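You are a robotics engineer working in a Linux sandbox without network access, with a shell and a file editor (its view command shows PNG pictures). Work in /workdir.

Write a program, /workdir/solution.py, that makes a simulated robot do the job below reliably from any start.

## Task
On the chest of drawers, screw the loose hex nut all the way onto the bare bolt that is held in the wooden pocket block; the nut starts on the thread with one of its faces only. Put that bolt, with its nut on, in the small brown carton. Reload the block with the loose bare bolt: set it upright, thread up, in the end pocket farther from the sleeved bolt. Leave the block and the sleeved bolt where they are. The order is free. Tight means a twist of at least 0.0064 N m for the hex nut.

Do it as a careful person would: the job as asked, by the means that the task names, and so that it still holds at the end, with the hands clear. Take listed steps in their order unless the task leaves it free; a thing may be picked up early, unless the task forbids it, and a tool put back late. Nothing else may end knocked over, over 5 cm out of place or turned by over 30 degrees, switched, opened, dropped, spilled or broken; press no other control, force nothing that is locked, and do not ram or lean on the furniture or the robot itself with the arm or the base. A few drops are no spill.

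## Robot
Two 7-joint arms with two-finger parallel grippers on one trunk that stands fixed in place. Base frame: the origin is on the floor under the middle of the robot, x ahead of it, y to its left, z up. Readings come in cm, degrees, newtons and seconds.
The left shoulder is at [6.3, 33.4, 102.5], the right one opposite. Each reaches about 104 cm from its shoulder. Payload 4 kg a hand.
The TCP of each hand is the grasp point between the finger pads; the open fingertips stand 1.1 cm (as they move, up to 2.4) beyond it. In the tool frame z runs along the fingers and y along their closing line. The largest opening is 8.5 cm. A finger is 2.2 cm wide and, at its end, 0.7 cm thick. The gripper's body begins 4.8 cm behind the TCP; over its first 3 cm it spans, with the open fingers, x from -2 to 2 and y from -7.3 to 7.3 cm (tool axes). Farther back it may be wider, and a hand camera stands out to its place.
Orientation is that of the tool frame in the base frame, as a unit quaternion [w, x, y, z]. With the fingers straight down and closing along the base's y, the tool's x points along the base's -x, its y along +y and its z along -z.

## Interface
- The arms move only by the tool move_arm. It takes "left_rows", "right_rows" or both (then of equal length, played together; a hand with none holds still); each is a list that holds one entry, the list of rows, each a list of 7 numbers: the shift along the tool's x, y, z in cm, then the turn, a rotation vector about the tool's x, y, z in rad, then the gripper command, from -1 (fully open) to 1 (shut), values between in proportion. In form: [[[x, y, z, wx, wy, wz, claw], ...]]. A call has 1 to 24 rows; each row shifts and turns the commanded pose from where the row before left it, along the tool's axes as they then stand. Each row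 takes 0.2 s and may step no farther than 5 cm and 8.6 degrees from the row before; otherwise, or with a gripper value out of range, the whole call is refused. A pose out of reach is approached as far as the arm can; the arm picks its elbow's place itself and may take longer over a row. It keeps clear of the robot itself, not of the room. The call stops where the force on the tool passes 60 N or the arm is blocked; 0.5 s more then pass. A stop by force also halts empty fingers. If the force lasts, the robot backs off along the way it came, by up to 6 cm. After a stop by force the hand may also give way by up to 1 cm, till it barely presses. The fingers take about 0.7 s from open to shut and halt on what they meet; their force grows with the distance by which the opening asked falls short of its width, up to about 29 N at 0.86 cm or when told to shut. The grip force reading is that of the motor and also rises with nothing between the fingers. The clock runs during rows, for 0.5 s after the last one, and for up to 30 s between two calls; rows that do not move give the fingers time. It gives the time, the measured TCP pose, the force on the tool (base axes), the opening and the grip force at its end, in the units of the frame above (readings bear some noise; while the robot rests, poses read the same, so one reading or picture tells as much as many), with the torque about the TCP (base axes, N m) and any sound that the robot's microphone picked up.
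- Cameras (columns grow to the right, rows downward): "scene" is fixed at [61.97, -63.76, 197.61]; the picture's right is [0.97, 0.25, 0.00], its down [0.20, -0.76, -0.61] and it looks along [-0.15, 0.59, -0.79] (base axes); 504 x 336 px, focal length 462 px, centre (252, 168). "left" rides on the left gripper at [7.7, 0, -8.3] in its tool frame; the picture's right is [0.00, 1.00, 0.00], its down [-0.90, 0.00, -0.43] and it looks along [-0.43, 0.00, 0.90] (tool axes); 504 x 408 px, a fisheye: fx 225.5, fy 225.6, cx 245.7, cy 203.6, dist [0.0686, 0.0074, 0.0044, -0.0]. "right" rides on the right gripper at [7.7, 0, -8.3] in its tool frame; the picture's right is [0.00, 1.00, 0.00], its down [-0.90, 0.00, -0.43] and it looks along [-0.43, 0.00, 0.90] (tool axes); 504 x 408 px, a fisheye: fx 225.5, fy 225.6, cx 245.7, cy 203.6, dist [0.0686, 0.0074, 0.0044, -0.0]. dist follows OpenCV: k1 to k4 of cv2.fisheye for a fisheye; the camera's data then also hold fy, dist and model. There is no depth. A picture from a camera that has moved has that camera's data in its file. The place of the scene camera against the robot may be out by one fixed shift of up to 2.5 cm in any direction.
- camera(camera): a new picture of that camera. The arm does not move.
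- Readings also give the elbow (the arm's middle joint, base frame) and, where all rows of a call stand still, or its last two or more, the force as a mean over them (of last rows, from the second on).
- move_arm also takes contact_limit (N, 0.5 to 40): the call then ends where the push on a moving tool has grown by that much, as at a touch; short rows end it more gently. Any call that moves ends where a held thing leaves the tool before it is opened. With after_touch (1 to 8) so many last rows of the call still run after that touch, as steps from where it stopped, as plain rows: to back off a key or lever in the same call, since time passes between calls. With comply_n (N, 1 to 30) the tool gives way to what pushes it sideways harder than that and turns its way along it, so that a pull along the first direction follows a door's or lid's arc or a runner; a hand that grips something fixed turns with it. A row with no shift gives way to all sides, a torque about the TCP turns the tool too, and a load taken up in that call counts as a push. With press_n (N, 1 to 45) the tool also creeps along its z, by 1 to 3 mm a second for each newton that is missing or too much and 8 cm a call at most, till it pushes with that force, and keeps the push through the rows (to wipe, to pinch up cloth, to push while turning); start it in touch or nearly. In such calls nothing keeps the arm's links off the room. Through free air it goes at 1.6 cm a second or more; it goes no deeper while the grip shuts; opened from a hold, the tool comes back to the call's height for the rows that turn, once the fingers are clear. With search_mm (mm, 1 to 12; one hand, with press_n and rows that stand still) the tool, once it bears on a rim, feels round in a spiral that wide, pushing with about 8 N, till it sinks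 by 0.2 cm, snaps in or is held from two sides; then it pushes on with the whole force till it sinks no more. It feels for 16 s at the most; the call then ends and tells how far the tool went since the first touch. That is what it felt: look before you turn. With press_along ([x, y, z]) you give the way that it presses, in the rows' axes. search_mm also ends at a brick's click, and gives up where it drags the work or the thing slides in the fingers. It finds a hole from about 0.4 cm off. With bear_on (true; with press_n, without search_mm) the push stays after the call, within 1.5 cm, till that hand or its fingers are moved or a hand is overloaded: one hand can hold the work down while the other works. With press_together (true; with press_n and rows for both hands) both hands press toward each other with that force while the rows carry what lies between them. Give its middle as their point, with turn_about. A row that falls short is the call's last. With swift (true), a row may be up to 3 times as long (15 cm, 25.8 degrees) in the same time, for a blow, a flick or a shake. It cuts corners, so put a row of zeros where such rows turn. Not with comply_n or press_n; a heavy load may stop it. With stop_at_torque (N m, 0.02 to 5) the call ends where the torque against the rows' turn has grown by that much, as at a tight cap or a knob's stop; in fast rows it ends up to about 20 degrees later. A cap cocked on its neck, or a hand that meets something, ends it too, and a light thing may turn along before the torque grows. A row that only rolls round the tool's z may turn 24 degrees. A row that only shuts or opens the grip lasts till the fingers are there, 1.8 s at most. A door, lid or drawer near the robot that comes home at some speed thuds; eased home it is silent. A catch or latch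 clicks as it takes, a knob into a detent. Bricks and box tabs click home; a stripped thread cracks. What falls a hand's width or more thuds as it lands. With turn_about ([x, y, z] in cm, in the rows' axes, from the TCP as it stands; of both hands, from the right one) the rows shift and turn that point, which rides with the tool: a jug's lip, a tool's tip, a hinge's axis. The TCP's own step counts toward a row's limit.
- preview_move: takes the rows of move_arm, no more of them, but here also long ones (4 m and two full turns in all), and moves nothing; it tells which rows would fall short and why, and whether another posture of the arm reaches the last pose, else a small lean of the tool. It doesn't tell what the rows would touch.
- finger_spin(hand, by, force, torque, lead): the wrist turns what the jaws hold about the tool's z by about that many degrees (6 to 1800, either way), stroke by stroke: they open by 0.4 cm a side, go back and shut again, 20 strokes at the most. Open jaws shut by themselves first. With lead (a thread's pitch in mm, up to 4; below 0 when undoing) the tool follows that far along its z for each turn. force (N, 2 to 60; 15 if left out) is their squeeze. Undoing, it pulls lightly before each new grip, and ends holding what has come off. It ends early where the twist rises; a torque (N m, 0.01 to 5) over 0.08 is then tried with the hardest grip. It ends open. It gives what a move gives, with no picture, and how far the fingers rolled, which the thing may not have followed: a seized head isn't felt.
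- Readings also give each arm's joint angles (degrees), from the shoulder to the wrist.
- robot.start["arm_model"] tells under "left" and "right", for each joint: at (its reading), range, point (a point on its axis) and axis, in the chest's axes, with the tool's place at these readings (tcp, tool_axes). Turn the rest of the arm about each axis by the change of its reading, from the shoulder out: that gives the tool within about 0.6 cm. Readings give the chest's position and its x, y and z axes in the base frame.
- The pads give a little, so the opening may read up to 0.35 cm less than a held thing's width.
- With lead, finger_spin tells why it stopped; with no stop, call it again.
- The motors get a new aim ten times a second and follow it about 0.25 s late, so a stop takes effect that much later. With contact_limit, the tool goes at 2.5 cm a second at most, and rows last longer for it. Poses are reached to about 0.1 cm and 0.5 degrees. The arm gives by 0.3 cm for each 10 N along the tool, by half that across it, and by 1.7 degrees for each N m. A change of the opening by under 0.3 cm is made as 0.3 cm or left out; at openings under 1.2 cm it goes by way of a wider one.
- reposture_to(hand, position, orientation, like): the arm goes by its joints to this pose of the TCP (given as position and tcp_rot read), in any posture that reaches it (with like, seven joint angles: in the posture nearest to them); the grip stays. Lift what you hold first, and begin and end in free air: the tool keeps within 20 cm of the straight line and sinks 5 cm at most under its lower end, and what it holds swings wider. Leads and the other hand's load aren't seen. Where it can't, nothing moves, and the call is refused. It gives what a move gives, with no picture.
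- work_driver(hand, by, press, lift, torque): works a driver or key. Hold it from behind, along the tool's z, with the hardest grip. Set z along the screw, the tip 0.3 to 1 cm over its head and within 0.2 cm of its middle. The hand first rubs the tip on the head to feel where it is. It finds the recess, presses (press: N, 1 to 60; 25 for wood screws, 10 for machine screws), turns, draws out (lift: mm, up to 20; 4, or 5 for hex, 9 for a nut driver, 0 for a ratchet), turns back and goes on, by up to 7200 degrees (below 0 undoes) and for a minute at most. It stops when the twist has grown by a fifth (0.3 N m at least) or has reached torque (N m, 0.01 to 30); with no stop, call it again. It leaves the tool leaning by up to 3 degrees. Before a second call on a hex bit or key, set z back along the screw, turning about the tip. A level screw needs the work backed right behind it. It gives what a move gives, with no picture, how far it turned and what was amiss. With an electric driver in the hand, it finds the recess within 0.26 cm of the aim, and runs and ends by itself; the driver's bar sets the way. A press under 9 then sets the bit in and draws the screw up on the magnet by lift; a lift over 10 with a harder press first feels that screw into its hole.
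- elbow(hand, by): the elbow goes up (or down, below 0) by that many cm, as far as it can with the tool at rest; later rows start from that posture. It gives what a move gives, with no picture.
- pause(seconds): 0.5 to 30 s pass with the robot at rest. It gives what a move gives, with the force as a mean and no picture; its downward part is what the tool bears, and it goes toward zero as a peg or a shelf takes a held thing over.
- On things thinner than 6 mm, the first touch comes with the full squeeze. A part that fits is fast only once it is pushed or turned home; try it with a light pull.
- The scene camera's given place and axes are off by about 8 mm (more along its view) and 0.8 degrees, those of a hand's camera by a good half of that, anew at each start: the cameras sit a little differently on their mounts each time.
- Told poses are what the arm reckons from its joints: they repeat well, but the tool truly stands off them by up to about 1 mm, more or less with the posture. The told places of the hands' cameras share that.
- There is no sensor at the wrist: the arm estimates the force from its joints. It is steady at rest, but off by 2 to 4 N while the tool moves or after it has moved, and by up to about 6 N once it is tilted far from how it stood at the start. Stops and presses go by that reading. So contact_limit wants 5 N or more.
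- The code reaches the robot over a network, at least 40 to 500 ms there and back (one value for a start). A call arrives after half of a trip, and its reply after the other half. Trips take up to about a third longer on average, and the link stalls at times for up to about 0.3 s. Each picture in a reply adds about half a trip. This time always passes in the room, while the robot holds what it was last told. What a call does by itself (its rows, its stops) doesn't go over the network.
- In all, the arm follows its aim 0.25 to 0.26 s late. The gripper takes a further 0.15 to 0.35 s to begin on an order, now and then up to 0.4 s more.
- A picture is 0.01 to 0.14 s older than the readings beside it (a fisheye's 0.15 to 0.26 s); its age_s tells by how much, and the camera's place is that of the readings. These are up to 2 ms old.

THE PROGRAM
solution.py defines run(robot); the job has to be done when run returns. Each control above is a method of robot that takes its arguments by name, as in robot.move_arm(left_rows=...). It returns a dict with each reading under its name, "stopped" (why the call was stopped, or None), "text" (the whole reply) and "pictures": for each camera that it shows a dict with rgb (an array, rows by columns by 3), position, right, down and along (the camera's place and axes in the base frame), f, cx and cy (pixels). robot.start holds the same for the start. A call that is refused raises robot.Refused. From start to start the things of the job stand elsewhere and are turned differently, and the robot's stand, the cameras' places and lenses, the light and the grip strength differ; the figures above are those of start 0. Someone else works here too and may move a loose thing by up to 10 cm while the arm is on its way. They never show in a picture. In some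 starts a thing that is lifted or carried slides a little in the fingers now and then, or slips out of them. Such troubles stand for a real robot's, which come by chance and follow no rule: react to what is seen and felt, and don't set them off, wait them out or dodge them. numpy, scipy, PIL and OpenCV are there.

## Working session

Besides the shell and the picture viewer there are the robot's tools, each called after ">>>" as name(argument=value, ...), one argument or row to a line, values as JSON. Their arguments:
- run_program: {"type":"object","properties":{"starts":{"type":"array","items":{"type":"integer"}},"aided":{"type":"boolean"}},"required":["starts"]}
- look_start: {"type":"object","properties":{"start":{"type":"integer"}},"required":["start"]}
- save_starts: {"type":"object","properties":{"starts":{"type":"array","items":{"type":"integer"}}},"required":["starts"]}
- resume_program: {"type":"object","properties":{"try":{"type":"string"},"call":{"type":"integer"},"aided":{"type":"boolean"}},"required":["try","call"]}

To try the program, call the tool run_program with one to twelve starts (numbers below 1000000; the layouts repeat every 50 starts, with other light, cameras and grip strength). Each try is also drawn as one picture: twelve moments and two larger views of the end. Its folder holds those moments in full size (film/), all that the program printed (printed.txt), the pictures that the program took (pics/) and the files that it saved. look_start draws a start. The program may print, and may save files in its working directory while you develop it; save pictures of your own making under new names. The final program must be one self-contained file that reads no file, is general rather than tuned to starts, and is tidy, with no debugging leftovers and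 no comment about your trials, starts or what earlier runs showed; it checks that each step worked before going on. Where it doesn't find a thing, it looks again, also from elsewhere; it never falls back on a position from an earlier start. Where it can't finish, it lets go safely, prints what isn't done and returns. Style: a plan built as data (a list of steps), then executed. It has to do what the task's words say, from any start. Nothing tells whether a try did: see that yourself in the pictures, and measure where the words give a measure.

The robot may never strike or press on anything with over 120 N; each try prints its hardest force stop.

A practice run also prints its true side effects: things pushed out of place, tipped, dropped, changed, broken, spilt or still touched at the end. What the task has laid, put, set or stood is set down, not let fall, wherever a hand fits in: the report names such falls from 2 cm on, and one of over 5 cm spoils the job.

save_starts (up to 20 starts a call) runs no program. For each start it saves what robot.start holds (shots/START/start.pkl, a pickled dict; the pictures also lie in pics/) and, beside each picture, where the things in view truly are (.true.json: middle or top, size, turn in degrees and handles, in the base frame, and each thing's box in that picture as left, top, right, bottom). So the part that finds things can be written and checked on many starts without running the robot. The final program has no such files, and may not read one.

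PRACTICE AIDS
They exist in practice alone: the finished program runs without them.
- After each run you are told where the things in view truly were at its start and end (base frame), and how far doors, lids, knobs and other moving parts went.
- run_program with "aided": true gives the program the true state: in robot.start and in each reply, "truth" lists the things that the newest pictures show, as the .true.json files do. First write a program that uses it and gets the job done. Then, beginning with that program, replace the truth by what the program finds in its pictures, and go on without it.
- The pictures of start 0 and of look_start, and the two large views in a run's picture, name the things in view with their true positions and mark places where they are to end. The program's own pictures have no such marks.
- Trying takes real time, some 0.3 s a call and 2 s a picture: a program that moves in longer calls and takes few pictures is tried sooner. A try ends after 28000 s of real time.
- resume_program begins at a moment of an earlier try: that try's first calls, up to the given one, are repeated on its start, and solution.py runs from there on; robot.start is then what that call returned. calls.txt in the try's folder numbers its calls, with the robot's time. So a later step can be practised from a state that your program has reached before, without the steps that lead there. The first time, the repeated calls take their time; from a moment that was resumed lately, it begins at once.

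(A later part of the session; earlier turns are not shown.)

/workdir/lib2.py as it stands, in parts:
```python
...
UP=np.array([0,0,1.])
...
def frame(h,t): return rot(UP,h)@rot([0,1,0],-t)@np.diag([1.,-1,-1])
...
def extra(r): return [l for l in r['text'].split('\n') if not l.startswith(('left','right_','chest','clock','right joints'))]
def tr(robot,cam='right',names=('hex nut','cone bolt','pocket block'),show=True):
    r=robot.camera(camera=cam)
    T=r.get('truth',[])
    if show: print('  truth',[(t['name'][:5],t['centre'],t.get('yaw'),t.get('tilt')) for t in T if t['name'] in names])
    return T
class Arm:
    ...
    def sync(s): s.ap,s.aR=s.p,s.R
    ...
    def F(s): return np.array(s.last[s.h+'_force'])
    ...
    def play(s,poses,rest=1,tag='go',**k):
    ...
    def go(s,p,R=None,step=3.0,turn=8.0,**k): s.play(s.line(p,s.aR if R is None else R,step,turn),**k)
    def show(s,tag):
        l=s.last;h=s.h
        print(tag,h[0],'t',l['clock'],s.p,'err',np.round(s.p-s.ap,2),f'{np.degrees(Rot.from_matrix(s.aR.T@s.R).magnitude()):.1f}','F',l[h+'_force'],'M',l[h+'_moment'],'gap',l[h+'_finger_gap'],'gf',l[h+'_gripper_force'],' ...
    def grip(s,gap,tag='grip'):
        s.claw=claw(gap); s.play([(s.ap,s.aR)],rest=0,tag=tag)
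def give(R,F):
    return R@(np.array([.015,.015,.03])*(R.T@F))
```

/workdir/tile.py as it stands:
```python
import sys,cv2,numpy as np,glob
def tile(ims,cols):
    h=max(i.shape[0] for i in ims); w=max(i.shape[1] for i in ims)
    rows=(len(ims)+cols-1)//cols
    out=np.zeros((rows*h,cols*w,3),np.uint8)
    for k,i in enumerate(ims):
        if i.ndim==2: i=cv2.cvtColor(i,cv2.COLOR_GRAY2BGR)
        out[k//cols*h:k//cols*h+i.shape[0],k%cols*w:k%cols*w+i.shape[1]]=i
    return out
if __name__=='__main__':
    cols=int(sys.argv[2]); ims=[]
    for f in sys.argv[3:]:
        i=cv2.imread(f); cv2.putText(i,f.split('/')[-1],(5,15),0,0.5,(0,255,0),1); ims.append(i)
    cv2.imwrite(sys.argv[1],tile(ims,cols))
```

```bash
cd /workdir && sed -e "s/('cone ', \[66.0, -20.1, 95.5\], -45.0, 92), //" runs/010_start3/printed.txt | cut -c1-230
```

```text
go l t 2.0 [ 34.97  30.06 121.96] err [-0.03  0.06 -0.04] 0.1 F [1.1, -2.4, -0.5] M [0.29, 0.05, 0.04] gap 8.52 gf 0.0 J [17, -2, 11, 76, 0, 105, 174] 
go r t 4.8 [ 33.13 -17.7  119.09] err [ 0.01 -0.02 -0.01] 0.2 F [0.0, 0.5, 0.3] M [-0.07, 0.0, -0.02] gap 8.52 gf 0.1 J [29, 0, 0, 80, 0, 100, 81] 
go r t 7.5 [ 45.01 -15.08 114.99] err [ 0.01 -0.08 -0.01] 0.3 F [-0.1, 1.4, 1.1] M [-0.33, 0.31, -0.1] gap 8.52 gf 0.1 J [20, -4, 6, 98, -17, 60, 36] 
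grip r t 9.5 [ 44.99 -15.07 115.01] err [-0.01 -0.07  0.01] 0.3 F [-0.1, 1.4, 1.0] M [-0.33, 0.29, -0.11] gap 2.4 gf 0.3 J [20, -4, 6, 98, -17, 60, 36] 
go r t 12.6 [ 73.25   1.03 109.64] err [ 0.05 -0.09 -0.03] 0.2 F [-0.2, 1.2, -0.1] M [-0.28, 0.22, -0.07] gap 2.4 gf 0.1 J [24, 45, 7, 38, -18, 70, 26] 
  truth [('cone ', [71.8, -10.9, 99.4], 135.0, 0), ('hex n', [73.5, 1.4, 95.3], 45.0, 0), ('pocke', [62.9, -2.1, 96.2], 135.0, 0)]
go r t 14.6 [73.14  1.08 98.72] err [-0.06 -0.04  0.05] 0.3 F [-1.2, 0.0, -0.1] M [0.04, 0.06, -0.19] gap 2.4 gf 0.2 J [24, 45, 4, 57, -19, 51, 32] 
  truth [('cone ', [71.8, -10.9, 99.4], 135.0, 0), ('hex n', [73.5, 1.4, 95.3], 45.0, 0), ('pocke', [62.9, -2.1, 96.2], 135.0, 0)]
go r t 19.1 [73.23  1.08 97.61] err [ 0.03 -0.04  0.54] 0.4 F [-2.0, -0.1, 1.1] M [-0.13, 0.06, 0.0] gap 2.4 gf 0.0 J [24, 46, 4, 58, -19, 49, 32] ["stopped in row 17 (right hand): the force on the tool changed by as much as was a
  truth [('cone ', [71.8, -10.9, 99.4], 135.0, 0), ('hex n', [73.5, 1.4, 95.3], 45.0, 0), ('pocke', [62.9, -2.1, 96.2], 135.0, 0)]
go r t 20.6 [73.26  1.09 98.1 ] err [ 0.06 -0.03 -0.07] 0.1 F [-1.0, 0.5, 0.4] M [-0.11, 0.23, -0.11] gap 2.4 gf 0.1 J [24, 46, 4, 58, -19, 50, 32] 
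go r t 21.8 [73.17  1.2  97.73] err [-0.03  0.08  0.06] 0.1 F [-0.6, 1.1, 1.1] M [-0.19, 0.16, -0.05] gap 2.4 gf 0.1 J [24, 46, 4, 58, -19, 49, 32] 
grip r t 23.1 [73.17  1.19 97.72] err [-0.03  0.07  0.05] 0.1 F [-0.5, 0.6, 1.0] M [-0.13, 0.15, -0.04] gap 1.36 gf 37.3 J [24, 46, 4, 58, -19, 49, 32] 
  truth [('cone ', [71.8, -10.9, 99.4], 135.0, 0), ('hex n', [73.6, 1.4, 95.3], 45.0, 0), ('pocke', [62.9, -2.1, 96.2], 135.0, 0)]
held [-7.94294919e-01  8.66106498e-15  2.25050327e+00]
go r t 25.1 [ 73.15   1.14 107.75] err [-0.05  0.02  0.08] 0.0 F [-2.5, 0.2, 0.8] M [-0.2, -0.16, -0.06] gap 1.36 gf 36.8 J [24, 44, 5, 43, -17, 66, 27] 
  truth [('cone ', [71.8, -10.9, 99.4], 135.0, 0), ('hex n', [73.6, 1.3, 105.4], 45.0, 2), ('pocke', [62.9, -2.1, 96.2], 135.0, 0)]
go r t 27.4 [ 71.55 -11.4  107.59] err [-0.05 -0.05  0.04] 0.0 F [-1.6, 0.9, 0.4] M [-0.13, 0.03, -0.03] gap 1.36 gf 36.8 J [4, 44, -6, 43, -22, 79, 63] 
  truth [('cone ', [71.8, -10.9, 99.4], 135.0, 0), ('hex n', [71.8, -11.1, 105.2], 70.0, 2), ('pocke', [62.9, -2.1, 96.2], 135.0, 0)]
go r t 28.9 [ 71.54 -11.29 105.66] err [-0.06  0.06  0.01] 0.1 F [-2.5, 0.4, -0.6] M [0.0, -0.12, -0.06] gap 1.36 gf 36.4 J [4, 44, -7, 46, -22, 76, 65] 
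  truth [('cone ', [71.8, -11.0, 99.4], 136.0, 0), ('hex n', [71.8, -11.0, 103.2], 70.0, 2), ('pocke', [62.9, -2.1, 96.2], 135.0, 0)]
go r t 30.8 [ 71.56 -11.27 105.37] err [-0.04  0.08  0.05] 0.2 F [-2.0, 1.1, 0.0] M [-0.03, -0.03, 0.0] gap 1.36 gf 36.9 J [4, 44, -7, 47, -22, 75, 65] 
  truth [('cone ', [71.8, -11.0, 99.5], 136.0, 1), ('hex n', [71.8, -11.0, 102.9], 70.0, 1), ('pocke', [62.9, -2.1, 96.2], 135.0, 0)]
turn r t 35.5 [ 71.45 -10.69 105.32] err [-0.05 -0.05  0.26] 0.4 F [0.5, 1.0, 4.9] M [-0.02, 0.1, -0.24] gap 1.36 gf 36.4 J [41, 56, 44, 28, -8, 91, -68] 
ease r t 36.6 [ 71.46 -10.64 105.32] err [-0.01 -0.04  0.05] 0.2 F [1.2, -0.1, 2.2] M [-0.1, 0.05, -0.27] gap 1.36 gf 37.1 J [41, 56, 44, 28, -8, 92, -68] 
  truth [('cone ', [71.8, -10.9, 99.4], 130.0, 0), ('hex n', [71.8, -10.9, 102.9], -50.0, 0)]
back r t 42.3 [ 71.49 -11.71 104.34] err [-0.02 -0.11  0.2 ] 0.3 F [-2.2, 1.1, 0.8] M [-0.17, 0.05, -0.12] gap 2.36 gf 0.0 J [4, 44, -6, 50, -23, 73, 66] 
grip r t 43.7 [ 71.49 -11.7  104.32] err [-0.02 -0.1   0.18] 0.3 F [-2.1, 1.2, 0.8] M [-0.18, 0.04, -0.12] gap 1.4 gf 36.6 J [4, 44, -6, 50, -23, 73, 66] 
turn r t 48.0 [ 71.24 -10.44 104.25] err [-0.09  0.    0.36] 0.2 F [-0.7, 0.1, 4.7] M [-0.13, 0.07, -0.03] gap 1.36 gf 36.3 J [42, 56, 44, 31, -8, 90, -68] 
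ease r t 49.2 [ 71.23 -10.44 104.26] err [-0.07 -0.04  0.16] 0.3 F [0.3, 0.1, 2.4] M [-0.13, 0.01, -0.04] gap 1.36 gf 36.7 J [42, 56, 44, 31, -8, 90, -68] 
  truth [('cone ', [71.8, -11.0, 99.4], 129.0, 0), ('hex n', [71.8, -11.0, 102.9], -170.0, 0)]
back r t 55.1 [ 71.45 -11.73 104.26] err [-0.06 -0.13  0.16] 0.3 F [-1.4, 1.1, 1.6] M [-0.28, -0.02, -0.12] gap 2.36 gf 0.0 J [3, 44, -8, 50, -22, 73, 66] 
grip r t 56.6 [ 71.51 -11.73 104.26] err [-0.   -0.13  0.16] 0.3 F [-2.0, 1.0, 0.9] M [-0.23, -0.1, -0.14] gap 1.36 gf 36.7 J [3, 44, -8, 49, -22, 73, 66] 
turn r t 60.9 [ 71.23 -10.41 104.15] err [-0.1   0.03  0.3 ] 0.2 F [-0.6, 1.5, 4.2] M [0.17, 0.01, -0.02] gap 1.36 gf 36.4 J [42, 56, 45, 32, -8, 89, -68] 
ease r t 62.1 [ 71.25 -10.45 104.16] err [-0.05 -0.05  0.1 ] 0.1 F [-1.3, 1.2, 0.2] M [0.13, 0.14, -0.04] gap 1.36 gf 37.0 J [42, 56, 44, 31, -8, 90, -68] 
  truth [('cone ', [71.8, -11.0, 99.4], 129.0, 0), ('hex n', [71.8, -11.0, 102.8], 69.0, 0)]
back r t 68.0 [ 71.5  -11.73 104.23] err [-0.01 -0.13  0.17] 0.3 F [-1.9, 0.8, 1.7] M [-0.33, -0.23, -0.14] gap 2.36 gf 0.1 J [3, 44, -8, 50, -22, 73, 66] 
grip r t 69.3 [ 71.5  -11.74 104.22] err [-0.01 -0.14  0.16] 0.3 F [-1.8, 0.7, 1.7] M [-0.32, -0.23, -0.12] gap 1.36 gf 36.7 J [3, 44, -8, 50, -22, 73, 66] 
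turn r t 73.6 [ 71.25 -10.48 104.14] err [-0.08 -0.04  0.33] 0.5 F [-0.8, 2.2, 4.4] M [-0.03, 0.04, -0.05] gap 1.36 gf 36.6 J [42, 55, 45, 32, -8, 88, -68] 
ease r t 74.7 [ 71.24 -10.49 104.15] err [-0.06 -0.09  0.13] 0.5 F [0.2, 2.5, 2.7] M [-0.03, -0.04, -0.06] gap 1.36 gf 37.2 J [42, 55, 45, 32, -8, 88, -68] 
  truth [('cone ', [71.8, -11.0, 99.4], 127.0, 0), ('hex n', [71.8, -11.0, 102.8], -49.0, 0)]
back r t 80.4 [ 71.49 -11.83 104.12] err [-0.02 -0.23  0.1 ] 0.2 F [-1.9, 0.7, 0.5] M [-0.11, -0.1, -0.04] gap 2.36 gf 0.0 J [3, 44, -8, 49, -22, 73, 66] 
grip r t 81.9 [ 71.47 -11.78 104.13] err [-0.04 -0.18  0.11] 0.2 F [-1.3, 0.7, 0.8] M [-0.11, -0.07, -0.03] gap 1.36 gf 36.3 J [3, 44, -8, 50, -22, 73, 66] 
turn r t 86.3 [ 71.24 -10.45 104.08] err [-0.09 -0.01  0.32] 0.4 F [-1.1, 2.0, 3.7] M [-0.1, -0.01, -0.16] gap 1.36 gf 36.5 J [43, 55, 45, 32, -9, 88, -68] 
ease r t 87.4 [ 71.22 -10.48 104.08] err [-0.08 -0.08  0.11] 0.4 F [0.4, 2.6, 1.0] M [-0.09, 0.0, -0.21] gap 1.36 gf 36.9 J [43, 55, 45, 32, -8, 88, -68] 
  truth [('cone ', [71.8, -11.1, 99.4], 126.0, 0), ('hex n', [71.8, -11.1, 102.7], -170.0, 0)]
back r t 93.3 [ 71.49 -11.81 104.06] err [-0.02 -0.21  0.09] 0.2 F [-1.9, 0.4, 1.4] M [-0.2, -0.01, -0.02] gap 2.36 gf 0.0 J [4, 44, -7, 50, -22, 73, 66] 
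grip r t 94.8 [ 71.49 -11.82 104.17] err [-0.02 -0.22  0.2 ] 0.3 F [-1.7, 1.3, 1.1] M [-0.24, -0.07, -0.06] gap 1.36 gf 37.3 J [4, 44, -7, 50, -22, 73, 66] 
turn r t 99.2 [ 71.26 -10.55 104.1 ] err [-0.07 -0.11  0.38] 0.3 F [-1.3, 1.4, 5.7] M [-0.02, 0.03, -0.09] gap 1.36 gf 37.1 J [42, 56, 46, 32, -9, 89, -68] 
ease r t 100.3 [ 71.24 -10.56 104.11] err [-0.06 -0.16  0.18] 0.3 F [-0.1, 1.8, 3.4] M [-0.02, -0.05, -0.08] gap 1.36 gf 36.7 J [42, 56, 45, 32, -9, 89, -68] 
  truth [('cone ', [71.9, -11.1, 99.4], 124.0, 0), ('hex n', [71.9, -11.1, 102.7], 70.0, 0)]
back r t 105.9 [ 71.49 -11.8  104.07] err [-0.02 -0.2   0.14] 0.4 F [-1.9, 0.2, 0.8] M [-0.1, -0.01, -0.12] gap 2.36 gf 0.1 J [4, 44, -7, 50, -22, 72, 66] 
grip r t 107.4 [ 71.5  -11.8  104.05] err [-0.01 -0.2   0.12] 0.4 F [-2.0, 0.2, 0.8] M [-0.12, -0.04, -0.12] gap 1.36 gf 36.8 J [4, 44, -7, 50, -22, 72, 66] 
turn r t 111.8 [ 71.26 -10.48 103.97] err [-0.07 -0.04  0.29] 0.4 F [-1.1, 3.1, 3.8] M [0.05, -0.14, -0.11] gap 1.36 gf 36.7 J [43, 56, 46, 32, -9, 88, -68] 
ease r t 112.9 [ 71.21 -10.65 103.97] err [-0.09 -0.25  0.08] 0.3 F [-0.1, 2.7, 1.2] M [0.12, 0.04, -0.15] gap 1.36 gf 36.6 J [42, 56, 46, 32, -9, 89, -68] 
  truth [('cone ', [71.9, -11.3, 99.4], 120.0, 0), ('hex n', [71.9, -11.3, 102.6], -50.0, 0)]
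back r t 118.7 [ 71.51 -11.94 104.01] err [-0.   -0.34  0.12] 0.3 F [-1.3, 0.5, 1.2] M [-0.21, 0.2, -0.13] gap 2.36 gf 0.1 J [4, 44, -7, 50, -23, 73, 67] 
grip r t 120.0 [ 71.5  -11.93 104.02] err [-0.01 -0.33  0.13] 0.3 F [-1.3, 0.5, 1.5] M [-0.2, 0.2, -0.14] gap 1.36 gf 36.6 J [4, 44, -7, 50, -23, 73, 67] 
turn r t 124.4 [ 71.29 -10.56 103.98] err [-0.04 -0.12  0.34] 0.3 F [-0.5, 1.4, 5.2] M [0.37, -0.08, 0.19] gap 1.36 gf 37.0 J [43, 56, 46, 32, -9, 88, -68] 
ease r t 125.5 [ 71.28 -10.59 103.98] err [-0.02 -0.19  0.13] 0.3 F [-0.7, 0.6, 4.3] M [0.4, -0.04, 0.15] gap 1.36 gf 36.2 J [43, 56, 46, 32, -9, 88, -68] 
  truth [('cone ', [71.9, -11.2, 99.4], 120.0, 0), ('hex n', [71.9, -11.2, 102.6], -170.0, 0)]
back r t 131.3 [ 71.53 -11.97 104.  ] err [ 0.02 -0.37  0.15] 0.2 F [-0.8, 1.6, 0.5] M [-0.28, 0.16, 0.05] gap 2.36 gf 0.0 J [4, 44, -6, 50, -23, 73, 67] 
grip r t 132.8 [ 71.51 -11.95 103.99] err [-0.   -0.35  0.14] 0.2 F [-0.9, 1.6, 0.7] M [-0.28, 0.17, 0.06] gap 1.36 gf 36.8 J [4, 44, -6, 50, -23, 73, 67] 
turn r t 137.2 [ 71.3  -10.6  103.92] err [-0.03 -0.16  0.32] 0.4 F [-0.9, 2.4, 4.4] M [-0.11, -0.08, 0.0] gap 1.36 gf 36.9 J [43, 56, 46, 33, -9, 88, -68] 
ease r t 138.4 [ 71.29 -10.61 103.93] err [-0.01 -0.21  0.12] 0.2 F [-0.2, 2.9, 3.5] M [-0.03, -0.12, 0.02] gap 1.36 gf 37.0 J [43, 56, 46, 32, -9, 88, -68] 
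  truth [('cone ', [71.9, -11.2, 99.4], 120.0, 0), ('hex n', [71.9, -11.2, 102.6], 70.0, 0)]
back r t 144.1 [ 71.53 -11.98 103.92] err [ 0.02 -0.38  0.11] 0.4 F [-2.1, 0.9, 0.7] M [-0.18, 0.02, -0.14] gap 2.36 gf 0.1 J [4, 44, -4, 50, -25, 73, 68] 
grip r t 145.4 [ 71.52 -11.98 103.89] err [ 0.01 -0.38  0.08] 0.3 F [-2.2, 1.0, 0.8] M [-0.18, 0.04, -0.17] gap 1.36 gf 36.8 J [4, 44, -4, 50, -25, 73, 68] 
turn r t 149.8 [ 71.29 -10.65 103.86] err [-0.04 -0.21  0.3 ] 0.5 F [-0.2, 2.7, 3.8] M [0.0, -0.01, -0.04] gap 1.36 gf 37.3 J [42, 56, 46, 32, -10, 88, -68] 
ease r t 150.9 [ 71.25 -10.68 103.86] err [-0.05 -0.28  0.09] 0.2 F [-0.6, 3.2, 1.8] M [-0.03, -0.06, -0.07] gap 1.36 gf 37.2 J [43, 56, 46, 32, -10, 88, -68] 
  truth [('cone ', [71.9, -11.3, 99.4], 121.0, 0), ('hex n', [71.9, -11.3, 102.5], -50.0, 0)]
back r t 156.7 [ 71.54 -12.   103.89] err [ 0.03 -0.4   0.12] 0.1 F [-1.3, -0.3, 0.4] M [-0.18, 0.0, -0.11] gap 2.36 gf 0.0 J [4, 44, -4, 50, -25, 73, 68] 
grip r t 158.0 [ 71.55 -12.   103.89] err [ 0.04 -0.4   0.12] 0.1 F [-1.2, -0.2, 0.5] M [-0.2, -0.03, -0.13] gap 1.36 gf 36.7 J [4, 44, -4, 50, -25, 73, 68] 
turn r t 162.4 [ 71.31 -10.65 103.83] err [-0.02 -0.21  0.32] 0.2 F [1.3, 2.2, 4.2] M [-0.02, 0.24, -0.27] gap 1.36 gf 36.9 J [43, 56, 48, 33, -11, 88, -67] 
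ease r t 163.5 [ 71.3  -10.69 103.84] err [-0.   -0.29  0.12] 0.3 F [2.2, 2.6, 2.0] M [0.03, 0.17, -0.25] gap 1.36 gf 36.8 J [43, 56, 48, 33, -11, 88, -67] 
  truth [('cone ', [71.9, -11.3, 99.4], 112.0, 0), ('hex n', [71.9, -11.3, 102.5], -170.0, 0)]
back r t 169.2 [ 71.59 -12.08 103.82] err [ 0.08 -0.48  0.1 ] 0.2 F [-1.7, 0.7, 0.6] M [-0.17, 0.03, -0.2] gap 2.36 gf 0.0 J [4, 44, -4, 50, -25, 73, 68] 
grip r t 170.6 [ 71.59 -12.08 103.83] err [ 0.08 -0.48  0.11] 0.3 F [-1.7, 0.8, 0.8] M [-0.18, 0.03, -0.23] gap 1.36 gf 37.2 J [4, 44, -4, 50, -25, 73, 68] 
turn r t 174.8 [ 71.29 -10.71 103.8 ] err [-0.04 -0.27  0.33] 0.6 F [-1.2, 2.7, 5.3] M [0.09, -0.09, -0.14] gap 1.36 gf 36.9 J [44, 56, 48, 34, -11, 87, -67] 
ease r t 176.0 [ 71.27 -10.76 103.81] err [-0.03 -0.36  0.13] 0.8 F [0.0, 3.8, 2.5] M [0.16, -0.2, -0.13] gap 1.36 gf 36.7 J [44, 55, 48, 34, -12, 87, -66] 
  truth [('cone ', [71.9, -11.3, 99.4], -9.0, 0), ('hex n', [71.9, -11.3, 102.5], 69.0, 0)]
back r t 181.9 [ 71.58 -12.1  103.79] err [ 0.07 -0.5   0.11] 0.2 F [-0.7, 0.3, 0.8] M [-0.24, 0.12, -0.13] gap 2.36 gf 0.0 J [4, 44, -4, 50, -25, 73, 68] 
grip r t 183.3 [ 71.58 -12.09 103.78] err [ 0.07 -0.49  0.1 ] 0.2 F [-0.7, 0.3, 0.8] M [-0.21, 0.12, -0.1] gap 1.36 gf 37.2 J [4, 44, -4, 50, -25, 73, 68] 
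turn r t 187.6 [ 71.37 -10.75 103.77] err [ 0.04 -0.31  0.34] 0.5 F [-0.4, 3.0, 3.8] M [0.07, -0.03, -0.11] gap 1.36 gf 36.7 J [43, 56, 48, 33, -12, 88, -67] 
ease r t 188.8 [ 71.36 -10.76 103.77] err [ 0.06 -0.36  0.13] 0.4 F [0.4, 2.9, 1.9] M [0.08, -0.09, -0.09] gap 1.36 gf 36.9 J [43, 56, 48, 33, -12, 88, -67] 
  truth [('cone ', [71.9, -11.3, 99.4], -128.0, 0), ('hex n', [71.9, -11.3, 102.5], -49.0, 0)]
back r t 194.6 [ 71.55 -12.11 103.74] err [ 0.04 -0.51  0.1 ] 0.3 F [-1.6, 0.8, 1.0] M [-0.2, 0.09, -0.05] gap 2.36 gf 0.1 J [4, 44, -4, 50, -24, 73, 68] 
grip r t 195.9 [ 71.55 -12.09 103.73] err [ 0.04 -0.49  0.09] 0.1 F [-1.4, 0.8, 1.2] M [-0.23, 0.08, -0.06] gap 1.36 gf 36.9 J [4, 44, -4, 50, -24, 73, 68] 
turn r t 200.2 [ 71.34 -10.76 103.7 ] err [ 0.01 -0.32  0.31] 0.7 F [-0.5, 3.5, 4.9] M [-0.06, -0.06, -0.17] gap 1.36 gf 37.0 J [44, 56, 48, 34, -11, 87, -67] 
ease r t 201.3 [ 71.33 -10.8  103.7 ] err [ 0.03 -0.4   0.1 ] 0.5 F [0.2, 4.0, 2.8] M [0.0, -0.09, -0.15] gap 1.36 gf 36.5 J [43, 56, 48, 34, -11, 87, -67] 
  truth [('cone ', [71.9, -11.4, 99.4], 112.0, 0), ('hex n', [71.9, -11.4, 102.5], -170.0, 0)]
back r t 207.0 [ 71.55 -12.13 103.73] err [ 0.04 -0.53  0.13] 0.1 F [-1.6, 0.9, 1.2] M [-0.23, -0.04, -0.15] gap 2.36 gf 0.1 J [5, 44, -3, 50, -26, 73, 68] 
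grip r t 208.5 [ 71.55 -12.13 103.71] err [ 0.04 -0.53  0.11] 0.1 F [-1.7, 0.9, 1.2] M [-0.24, -0.07, -0.13] gap 1.36 gf 37.1 J [5, 44, -3, 50, -26, 73, 68] 
```

```bash
cd /workdir && cat > solution.py <<'E'
import sys
sys.path.insert(0,'/workdir')
from lib2 import *
def run(robot):
    a=Arm(robot,'right')
    t=30;h0=20
    held=np.array([0,0,1.4]); c=np.array([71.93,-11.37,102.5])
    def pose(h,c,f=0): 
        R=frame(h,t); return (c-R@held+give(R,-f*UP),R)
    def settle(p,R):
        for i in range(3):
            a.sync(); a.go(p,R,rest=3,tag=None)
            if np.linalg.norm(a.p-p)<0.04: break
        a.show('settled')
    a.grip(2.4)
    for f in (0,10,20,35,0,35,15):
        settle(*pose(h0+50,c)); a.grip(0,tag=None)
        a.play([pose(h0+50,c,f*i/3) for i in (1,2,3)],tag='press')
        M=[];F=[]
        for j in range(15):
            a.play([pose(h0+50-8*j-4*i,c,f) for i in (1,2)],rest=0,tag=None); M.append(a.last['right_moment'][2]);F.append(a.F[2])
            if extra(a.last): print(extra(a.last))
        print('f',f,'Fz',np.mean(F).round(1),'Mz',np.mean(M).round(3),np.std(M).round(3),M)
        a.play([pose(h0-70,c)],tag='ease')
        a.grip(2.4,tag='open'); T=tr(robot,names=('hex nut','cone bolt'))
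        n=[x for x in T if x['name']=='hex nut'][0]; b=[x for x in T if x['name']=='cone bolt' and x['tilt']<45][0]
        print('rel',(n['yaw']-b['yaw'])%360)
        c[:2]=n['centre'][:2]
        a.play([pose(h0-70+8*i,c) for i in range(1,16)],tag='back')
E
```

```text
(no output)
```

>>> resume_program(
  try="010_start3",
  call=106,
  aided=true,
)

```text
start 3: the program ran to its end; ended at 421 s after 163 calls; force stops 0; side effects: none; picture: runs/011_start3/film.png
truly, at the start (base frame, cm): cone bolt middle [71.8, -10.9, 99.4], turned 135.0 degrees; small carton middle [63.6, 24.7, 97.5], turned -15.0 degrees; cone bolt middle [66.0, -20.1, 95.5], turned -45.0 degrees; first pocket of the block top [71.8, -10.9, 96.2], turned 135.0 degrees; expansion sleeve middle [61.2, -0.3, 99.5], turned -165.0 degrees; pocket block middle [62.9, -2.1, 96.2], turned 135.0 degrees
truly, at the end (base frame, cm): cone bolt middle [72.4, -11.3, 99.4], turned -9.0 degrees; small carton middle [63.6, 24.7, 97.5], turned -15.0 degrees; cone bolt middle [66.0, -20.1, 95.5], turned -45.0 degrees; hex nut middle [72.4, -11.3, 102.5], turned 70.0 degrees; pocket block middle [63.4, -2.5, 96.2], turned 135.0 degrees; flat washer middle [61.7, -0.7, 102.0], turned -169.0 degrees; expansion sleeve middle [61.7, -0.7, 99.5], turned -169.0 degrees; sleeved and washered bolt middle [61.7, -0.7, 99.4], turned -165.0 degrees; desk fan speed dial middle [90.8, -24.9, 99.7], turned to 0.0 degrees (shut 0.0, open 120.0); top chest drawer middle [74.8, -10.0, 81.0], slid to 0.0 (shut 0.0, open 34.3); desk fan middle [96.6, -20.9, 114.9], turned -55.0 degrees; desk fan cord middle [93.7, 0.6, 96.7]; desk fan vanes middle [93.2, -23.3, 121.5], turned to 0.0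 degrees (shut 0.0, open 180.0); desk fan plug middle [91.1, 13.3, 109.0], turned -45.0 degrees; second chest drawer middle [74.7, -10.1, 60.4], slid to 0.0 (shut 0.0, open 34.3)
truly, parts that move: top chest drawer slides from 0 (shut) to 343 (open) mm: 0 at the start, 0 to 0 on the way, 0 at the end; desk fan speed dial turns from 0 (shut) to 120 (open) degrees: 0 at the start, 0 to 0 on the way, 0 at the end; desk fan vanes turns from 0 (shut) to 180 (open) degrees: 0 at the start, 0 to 0 on the way, 0 at the end; second chest drawer slides from 0 (shut) to 343 (open) mm: 0 at the start, 0 to 0 on the way, 0 at the end
.08, -0.02, 0.0] gap 2.44 gf 0.0 J [43, 57, 51, 32, -14, 89, -66] 
  truth [('cone ', [72.3, -11.3, 99.4], -128.0, 0), ('cone ', [66.0, -20.1, 95.5], -45.0, 92), ('hex n', [72.3, -11.3, 102.5], -50.0, 0)]
rel 78.0
back r t 358.3 [ 72.05 -11.96 103.74] err [-0.01 -0.    0.03] 0.4 F [-1.8, 0.8, -0.8] M [-0.06, -0.13, -0.11] gap 2.44 gf 0.0 J [5, 45, -2, 48, -26, 74, 68] 
settled r t 362.9 [ 72.07 -11.97 103.79] err [ 0.01 -0.01  0.08] 0.3 F [-0.7, 0.4, 0.3] M [-0.04, -0.02, -0.04] gap 2.44 gf 0.1 J [5, 45, -2, 48, -26, 74, 68] 
press r t 365.7 [ 72.13 -11.83 103.73] err [-0.01 -0.09  0.94] 0.6 F [-3.5, -1.4, 10.3] M [-0.14, 0.0, -0.11] gap 1.36 gf 36.6 J [5, 45, -2, 49, -26, 74, 68] 
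f 35 Fz 9.2 Mz -0.082 0.097 [-0.05, -0.23, -0.21, 0.0, -0.2, -0.25, -0.08, -0.1, 0.07, 0.01, 0.0, 0.03, -0.04, -0.1, -0.08]
ease r t 383.9 [ 71.87 -10.93 103.69] err [ 0.02 -0.17 -0.02] 0.3 F [1.4, -0.8, 1.5] M [0.15, -0.05, -0.08] gap 1.36 gf 36.7 J [43, 57, 52, 31, -15, 89, -66] 
open r t 385.2 [ 71.85 -10.87 103.79] err [-0.   -0.11  0.08] 0.3 F [0.2, 0.7, 0.3] M [-0.03, -0.04, -0.17] gap 2.36 gf 0.1 J [43, 57, 52, 31, -15, 89, -66] 
  truth [('cone ', [72.3, -11.2, 99.5], 112.0, 0), ('cone ', [66.0, -20.1, 95.5], -45.0, 92), ('hex n', [72.3, -11.2, 102.5], -170.0, 0)]
rel 78.0
back r t 389.4 [ 72.04 -12.03 103.82] err [-0.02 -0.17  0.11] 0.5 F [-1.4, 0.8, 0.0] M [-0.06, 0.03, -0.23] gap 2.36 gf 0.0 J [6, 45, 0, 48, -28, 75, 69] 
settled r t 394.0 [ 72.03 -11.91 103.72] err [-0.03 -0.05  0.01] 0.5 F [-1.4, 0.4, -0.2] M [0.06, -0.02, -0.17] gap 2.36 gf 0.1 J [6, 45, 0, 49, -28, 74, 69] 
press r t 396.9 [ 72.04 -11.87 103.7 ] err [-0.05 -0.1   0.38] 0.6 F [-2.5, -0.7, 4.5] M [-0.02, -0.03, -0.19] gap 1.36 gf 36.8 J [6, 45, -1, 49, -28, 74, 69] 
f 15 Fz 4.8 Mz -0.087 0.066 [-0.16, -0.21, -0.13, -0.17, -0.14, -0.04, 0.04, -0.07, -0.06, -0.04, 0.01, -0.06, -0.12, -0.06, -0.09]
ease r t 415.0 [ 71.78 -10.76 103.69] err [-0.07 -0.1  -0.02] 0.5 F [0.6, 1.0, 0.0] M [-0.05, 0.0, -0.1] gap 1.36 gf 36.7 J [43, 57, 51, 31, -14, 89, -66] 
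open r t 416.3 [ 71.77 -10.76 103.69] err [-0.08 -0.1  -0.02] 0.4 F [0.6, 0.6, -0.6] M [-0.09, -0.02, -0.11] gap 2.44 gf 0.1 J [43, 57, 51, 31, -14, 89, -66] 
  truth [('cone ', [72.4, -11.3, 99.4], -9.0, 0), ('cone ', [66.0, -20.1, 95.5], -45.0, 92), ('hex n', [72.4, -11.3, 102.5], 70.0, 0)]
rel 79.0
back r t 420.6 [ 72.1  -12.11 103.79] err [-0.06 -0.15  0.08] 0.4 F [-2.4, 1.6, 0.2] M [-0.13, -0.24, -0.13] gap 2.44 gf 0.1 J [6, 45, 1, 48, -28, 75, 69]
```

```bash
cd /workdir && sed -e "s/('cone ', \[66.0, -20.1, 95.5\], -45.0, 92), //; s/ gf .*//" runs/011_start3/printed.txt | cut -c1-200
```

```text
grip r t 209.9 [ 71.56 -12.14 103.7 ] err [0.   0.   0.01] 0.0 F [-1.7, 1.0, 1.1] M [-0.22, -0.06, -0.16] gap 2.36
settled r t 211.4 [ 71.71 -12.03 103.72] err [ 0.02 -0.    0.01] 0.1 F [-1.6, 0.9, 0.8] M [-0.31, -0.08, -0.1] gap 2.36
press r t 214.4 [ 71.71 -12.04 103.75] err [ 0.02 -0.01  0.04] 0.1 F [-1.6, 0.8, 1.0] M [-0.28, -0.08, -0.09] gap 1.36
f 0 Fz 0.9 Mz -0.054 0.05 [-0.1, -0.13, -0.01, 0.05, 0.03, -0.06, -0.03, -0.06, -0.08, -0.08, -0.08, 0.0, -0.07, -0.08, -0.11]
ease r t 232.3 [ 71.39 -10.78 103.75] err [-0.09  0.05  0.04] 0.4 F [-0.3, 0.0, 0.6] M [0.06, 0.03, -0.11] gap 1.36
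open r t 233.7 [ 71.48 -10.78 103.73] err [-0.    0.05  0.02] 0.4 F [-0.3, 0.3, 0.1] M [-0.06, -0.07, -0.18] gap 2.44
  truth [('cone ', [72.1, -11.3, 99.4], -8.0, 0), ('hex n', [72.1, -11.3, 102.5], 70.0, 0)]
rel 78.0
back r t 237.9 [ 71.9  -12.   103.82] err [ 0.04 -0.04  0.11] 0.2 F [-1.3, 1.8, -0.6] M [-0.19, -0.03, -0.14] gap 2.44
settled r t 239.4 [ 71.88 -11.96 103.7 ] err [ 0.02 -0.   -0.01] 0.4 F [-1.1, 1.5, -0.1] M [-0.21, -0.02, -0.1] gap 2.44
press r t 242.4 [ 71.88 -11.91 103.72] err [-0.   -0.01  0.27] 0.5 F [-1.7, -0.5, 3.2] M [-0.16, 0.0, -0.08] gap 1.36
f 10 Fz 4.8 Mz -0.047 0.081 [-0.14, -0.15, -0.13, -0.08, -0.09, 0.01, 0.01, -0.1, -0.09, -0.06, -0.01, 0.17, 0.02, 0.01, -0.08]
ease r t 260.3 [ 71.56 -10.81 103.69] err [-0.09 -0.05 -0.02] 0.6 F [0.6, 1.0, 1.5] M [0.15, 0.15, -0.08] gap 1.36
open r t 261.7 [ 71.57 -10.81 103.69] err [-0.08 -0.05 -0.02] 0.5 F [0.5, 0.7, 0.7] M [0.03, 0.12, -0.12] gap 2.44
  truth [('cone ', [72.1, -11.3, 99.4], -127.0, 0), ('hex n', [72.1, -11.3, 102.5], -49.0, 0)]
rel 78.0
back r t 266.0 [ 71.85 -12.11 103.74] err [-0.01 -0.15  0.03] 0.5 F [-1.7, 0.1, -0.2] M [0.12, -0.05, -0.18] gap 2.44
settled r t 270.6 [ 71.91 -11.92 103.71] err [ 0.05  0.04 -0.  ] 0.3 F [-1.0, 0.6, 0.3] M [-0.05, -0.02, -0.1] gap 2.44
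press r t 273.5 [ 71.91 -11.83 103.59] err [0.   0.01 0.4 ] 0.2 F [-2.8, -0.7, 4.9] M [-0.17, -0.11, -0.16] gap 1.4
f 20 Fz 5.3 Mz -0.106 0.085 [-0.18, -0.13, -0.24, -0.18, -0.14, -0.07, 0.02, -0.06, 0.11, -0.04, -0.13, -0.17, -0.13, -0.16, -0.09]
ease r t 291.5 [ 71.62 -10.75 103.64] err [-0.03  0.01 -0.07] 0.2 F [0.7, 0.4, 1.4] M [0.1, 0.05, -0.09] gap 1.36
open r t 292.8 [ 71.61 -10.72 103.69] err [-0.04  0.04 -0.02] 0.2 F [1.4, 0.5, 1.3] M [0.09, 0.13, -0.15] gap 2.36
  truth [('cone ', [72.1, -11.3, 99.4], 112.0, 0), ('hex n', [72.1, -11.3, 102.5], -169.0, 0)]
rel 79.0
back r t 297.1 [ 71.84 -11.96 103.76] err [-0.02 -0.    0.05] 0.2 F [-0.8, 1.0, 0.7] M [-0.13, 0.12, 0.02] gap 2.36
settled r t 298.6 [ 71.83 -11.96 103.73] err [-0.03 -0.    0.02] 0.4 F [-1.2, 1.0, 0.5] M [-0.1, 0.17, 0.03] gap 2.36
press r t 301.4 [ 71.94 -11.79 103.71] err [ 0.   -0.05  0.92] 0.5 F [-2.6, -1.2, 10.1] M [-0.05, 0.21, 0.03] gap 1.36
f 35 Fz 10.2 Mz -0.071 0.068 [-0.19, -0.04, 0.05, -0.06, -0.13, -0.11, 0.01, 0.0, -0.08, -0.03, -0.07, -0.01, -0.18, -0.14, -0.08]
ease r t 319.8 [ 71.66 -10.9  103.69] err [ 0.01 -0.14 -0.02] 0.2 F [1.3, 0.2, 1.1] M [-0.1, -0.12, -0.12] gap 1.36
open r t 321.1 [ 71.65 -10.78 103.7 ] err [-0.   -0.02 -0.01] 0.2 F [0.3, 0.0, 0.0] M [-0.05, -0.16, -0.08] gap 2.44
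  truth [('cone ', [72.1, -11.3, 99.5], -9.0, 1), ('hex n', [72.1, -11.3, 102.5], 69.0, 1)]
rel 78.0
back r t 325.4 [ 71.91 -12.11 103.81] err [ 0.05 -0.15  0.1 ] 0.2 F [-1.1, 0.6, -0.3] M [-0.14, 0.03, -0.07] gap 2.44
settled r t 329.9 [ 71.9  -12.   103.71] err [ 0.04 -0.04 -0.  ] 0.2 F [-1.7, 0.8, 0.4] M [-0.08, -0.1, -0.1] gap 2.44
press r t 333.0 [ 71.9  -12.   103.73] err [ 0.04 -0.04  0.02] 0.2 F [-1.8, 0.8, 0.6] M [-0.05, -0.08, -0.12] gap 1.36
f 0 Fz 0.7 Mz -0.098 0.086 [-0.17, -0.06, -0.13, -0.15, -0.11, -0.05, -0.04, -0.22, -0.05, -0.12, -0.1, -0.22, -0.16, 0.13, -0.02]
ease r t 352.7 [ 71.62 -10.71 103.7 ] err [-0.03  0.05 -0.01] 0.3 F [0.0, 0.8, 0.3] M [-0.04, 0.01, -0.02] gap 1.36
open r t 354.0 [ 71.62 -10.71 103.7 ] err [-0.03  0.05 -0.01] 0.3 F [0.4, 0.4, 0.3] M [-0.08, -0.02, 0.0] gap 2.44
  truth [('cone ', [72.3, -11.3, 99.4], -128.0, 0), ('hex n', [72.3, -11.3, 102.5], -50.0, 0)]
rel 78.0
back r t 358.3 [ 72.05 -11.96 103.74] err [-0.01 -0.    0.03] 0.4 F [-1.8, 0.8, -0.8] M [-0.06, -0.13, -0.11] gap 2.44
settled r t 362.9 [ 72.07 -11.97 103.79] err [ 0.01 -0.01  0.08] 0.3 F [-0.7, 0.4, 0.3] M [-0.04, -0.02, -0.04] gap 2.44
press r t 365.7 [ 72.13 -11.83 103.73] err [-0.01 -0.09  0.94] 0.6 F [-3.5, -1.4, 10.3] M [-0.14, 0.0, -0.11] gap 1.36
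f 35 Fz 9.2 Mz -0.082 0.097 [-0.05, -0.23, -0.21, 0.0, -0.2, -0.25, -0.08, -0.1, 0.07, 0.01, 0.0, 0.03, -0.04, -0.1, -0.08]
ease r t 383.9 [ 71.87 -10.93 103.69] err [ 0.02 -0.17 -0.02] 0.3 F [1.4, -0.8, 1.5] M [0.15, -0.05, -0.08] gap 1.36
open r t 385.2 [ 71.85 -10.87 103.79] err [-0.   -0.11  0.08] 0.3 F [0.2, 0.7, 0.3] M [-0.03, -0.04, -0.17] gap 2.36
  truth [('cone ', [72.3, -11.2, 99.5], 112.0, 0), ('hex n', [72.3, -11.2, 102.5], -170.0, 0)]
rel 78.0
back r t 389.4 [ 72.04 -12.03 103.82] err [-0.02 -0.17  0.11] 0.5 F [-1.4, 0.8, 0.0] M [-0.06, 0.03, -0.23] gap 2.36
settled r t 394.0 [ 72.03 -11.91 103.72] err [-0.03 -0.05  0.01] 0.5 F [-1.4, 0.4, -0.2] M [0.06, -0.02, -0.17] gap 2.36
press r t 396.9 [ 72.04 -11.87 103.7 ] err [-0.05 -0.1   0.38] 0.6 F [-2.5, -0.7, 4.5] M [-0.02, -0.03, -0.19] gap 1.36
f 15 Fz 4.8 Mz -0.087 0.066 [-0.16, -0.21, -0.13, -0.17, -0.14, -0.04, 0.04, -0.07, -0.06, -0.04, 0.01, -0.06, -0.12, -0.06, -0.09]
ease r t 415.0 [ 71.78 -10.76 103.69] err [-0.07 -0.1  -0.02] 0.5 F [0.6, 1.0, 0.0] M [-0.05, 0.0, -0.1] gap 1.36
open r t 416.3 [ 71.77 -10.76 103.69] err [-0.08 -0.1  -0.02] 0.4 F [0.6, 0.6, -0.6] M [-0.09, -0.02, -0.11] gap 2.44
  truth [('cone ', [72.4, -11.3, 99.4], -9.0, 0), ('hex n', [72.4, -11.3, 102.5], 70.0, 0)]
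rel 79.0
back r t 420.6 [ 72.1  -12.11 103.79] err [-0.06 -0.15  0.08] 0.4 F [-2.4, 1.6, 0.2] M [-0.13, -0.24, -0.13] gap 2.44
```

```bash
cd /workdir && python3 -c "
import cv2,numpy as np,glob
from tile import tile
fs=[f for f in sorted(glob.glob('runs/010_start3/pics/*_right.png'))][1:]
print(len(fs))
ims=[]
for f in fs[1:10]+fs[12:13]+fs[15:16]+fs[-1:]:
    i=cv2.resize(cv2.imread(f)[200:320,190:310],(380,380),interpolation=cv2.INTER_CUBIC); cv2.putText(i,f[-13:-10],(5,15),0,0.5,(0,255,0),1); ims.append(i)
cv2.imwrite('v/a.png',tile(ims,4))
cv2.imwrite('v/b.png',tile([cv2.imread(f) for f in (fs[0],fs[5],fs[9])],3))
"; ls -l --time-style=full-iso runs/010_start3/pics/*_right.png runs/011_start3/pics/*_right.png | awk '{print $7,$9}' | sed -n '1p;2p;9p;10p;22,40p'
```

```text
22
00:00:00.000000000 runs/010_start3/pics/000_right.png
00:00:00.000000000 runs/010_start3/pics/008_right.png
00:00:00.000000000 runs/010_start3/pics/027_right.png
00:00:00.000000000 runs/010_start3/pics/032_right.png
00:00:00.000000000 runs/010_start3/pics/124_right.png
00:00:00.000000000 runs/010_start3/pics/131_right.png
00:00:00.000000000 runs/011_start3/pics/159_right.png
00:00:00.000000000 runs/011_start3/pics/183_right.png
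00:00:00.000000000 runs/011_start3/pics/209_right.png
00:00:00.000000000 runs/011_start3/pics/233_right.png
00:00:00.000000000 runs/011_start3/pics/259_right.png
00:00:00.000000000 runs/011_start3/pics/284_right.png
00:00:00.000000000 runs/011_start3/pics/310_right.png
```

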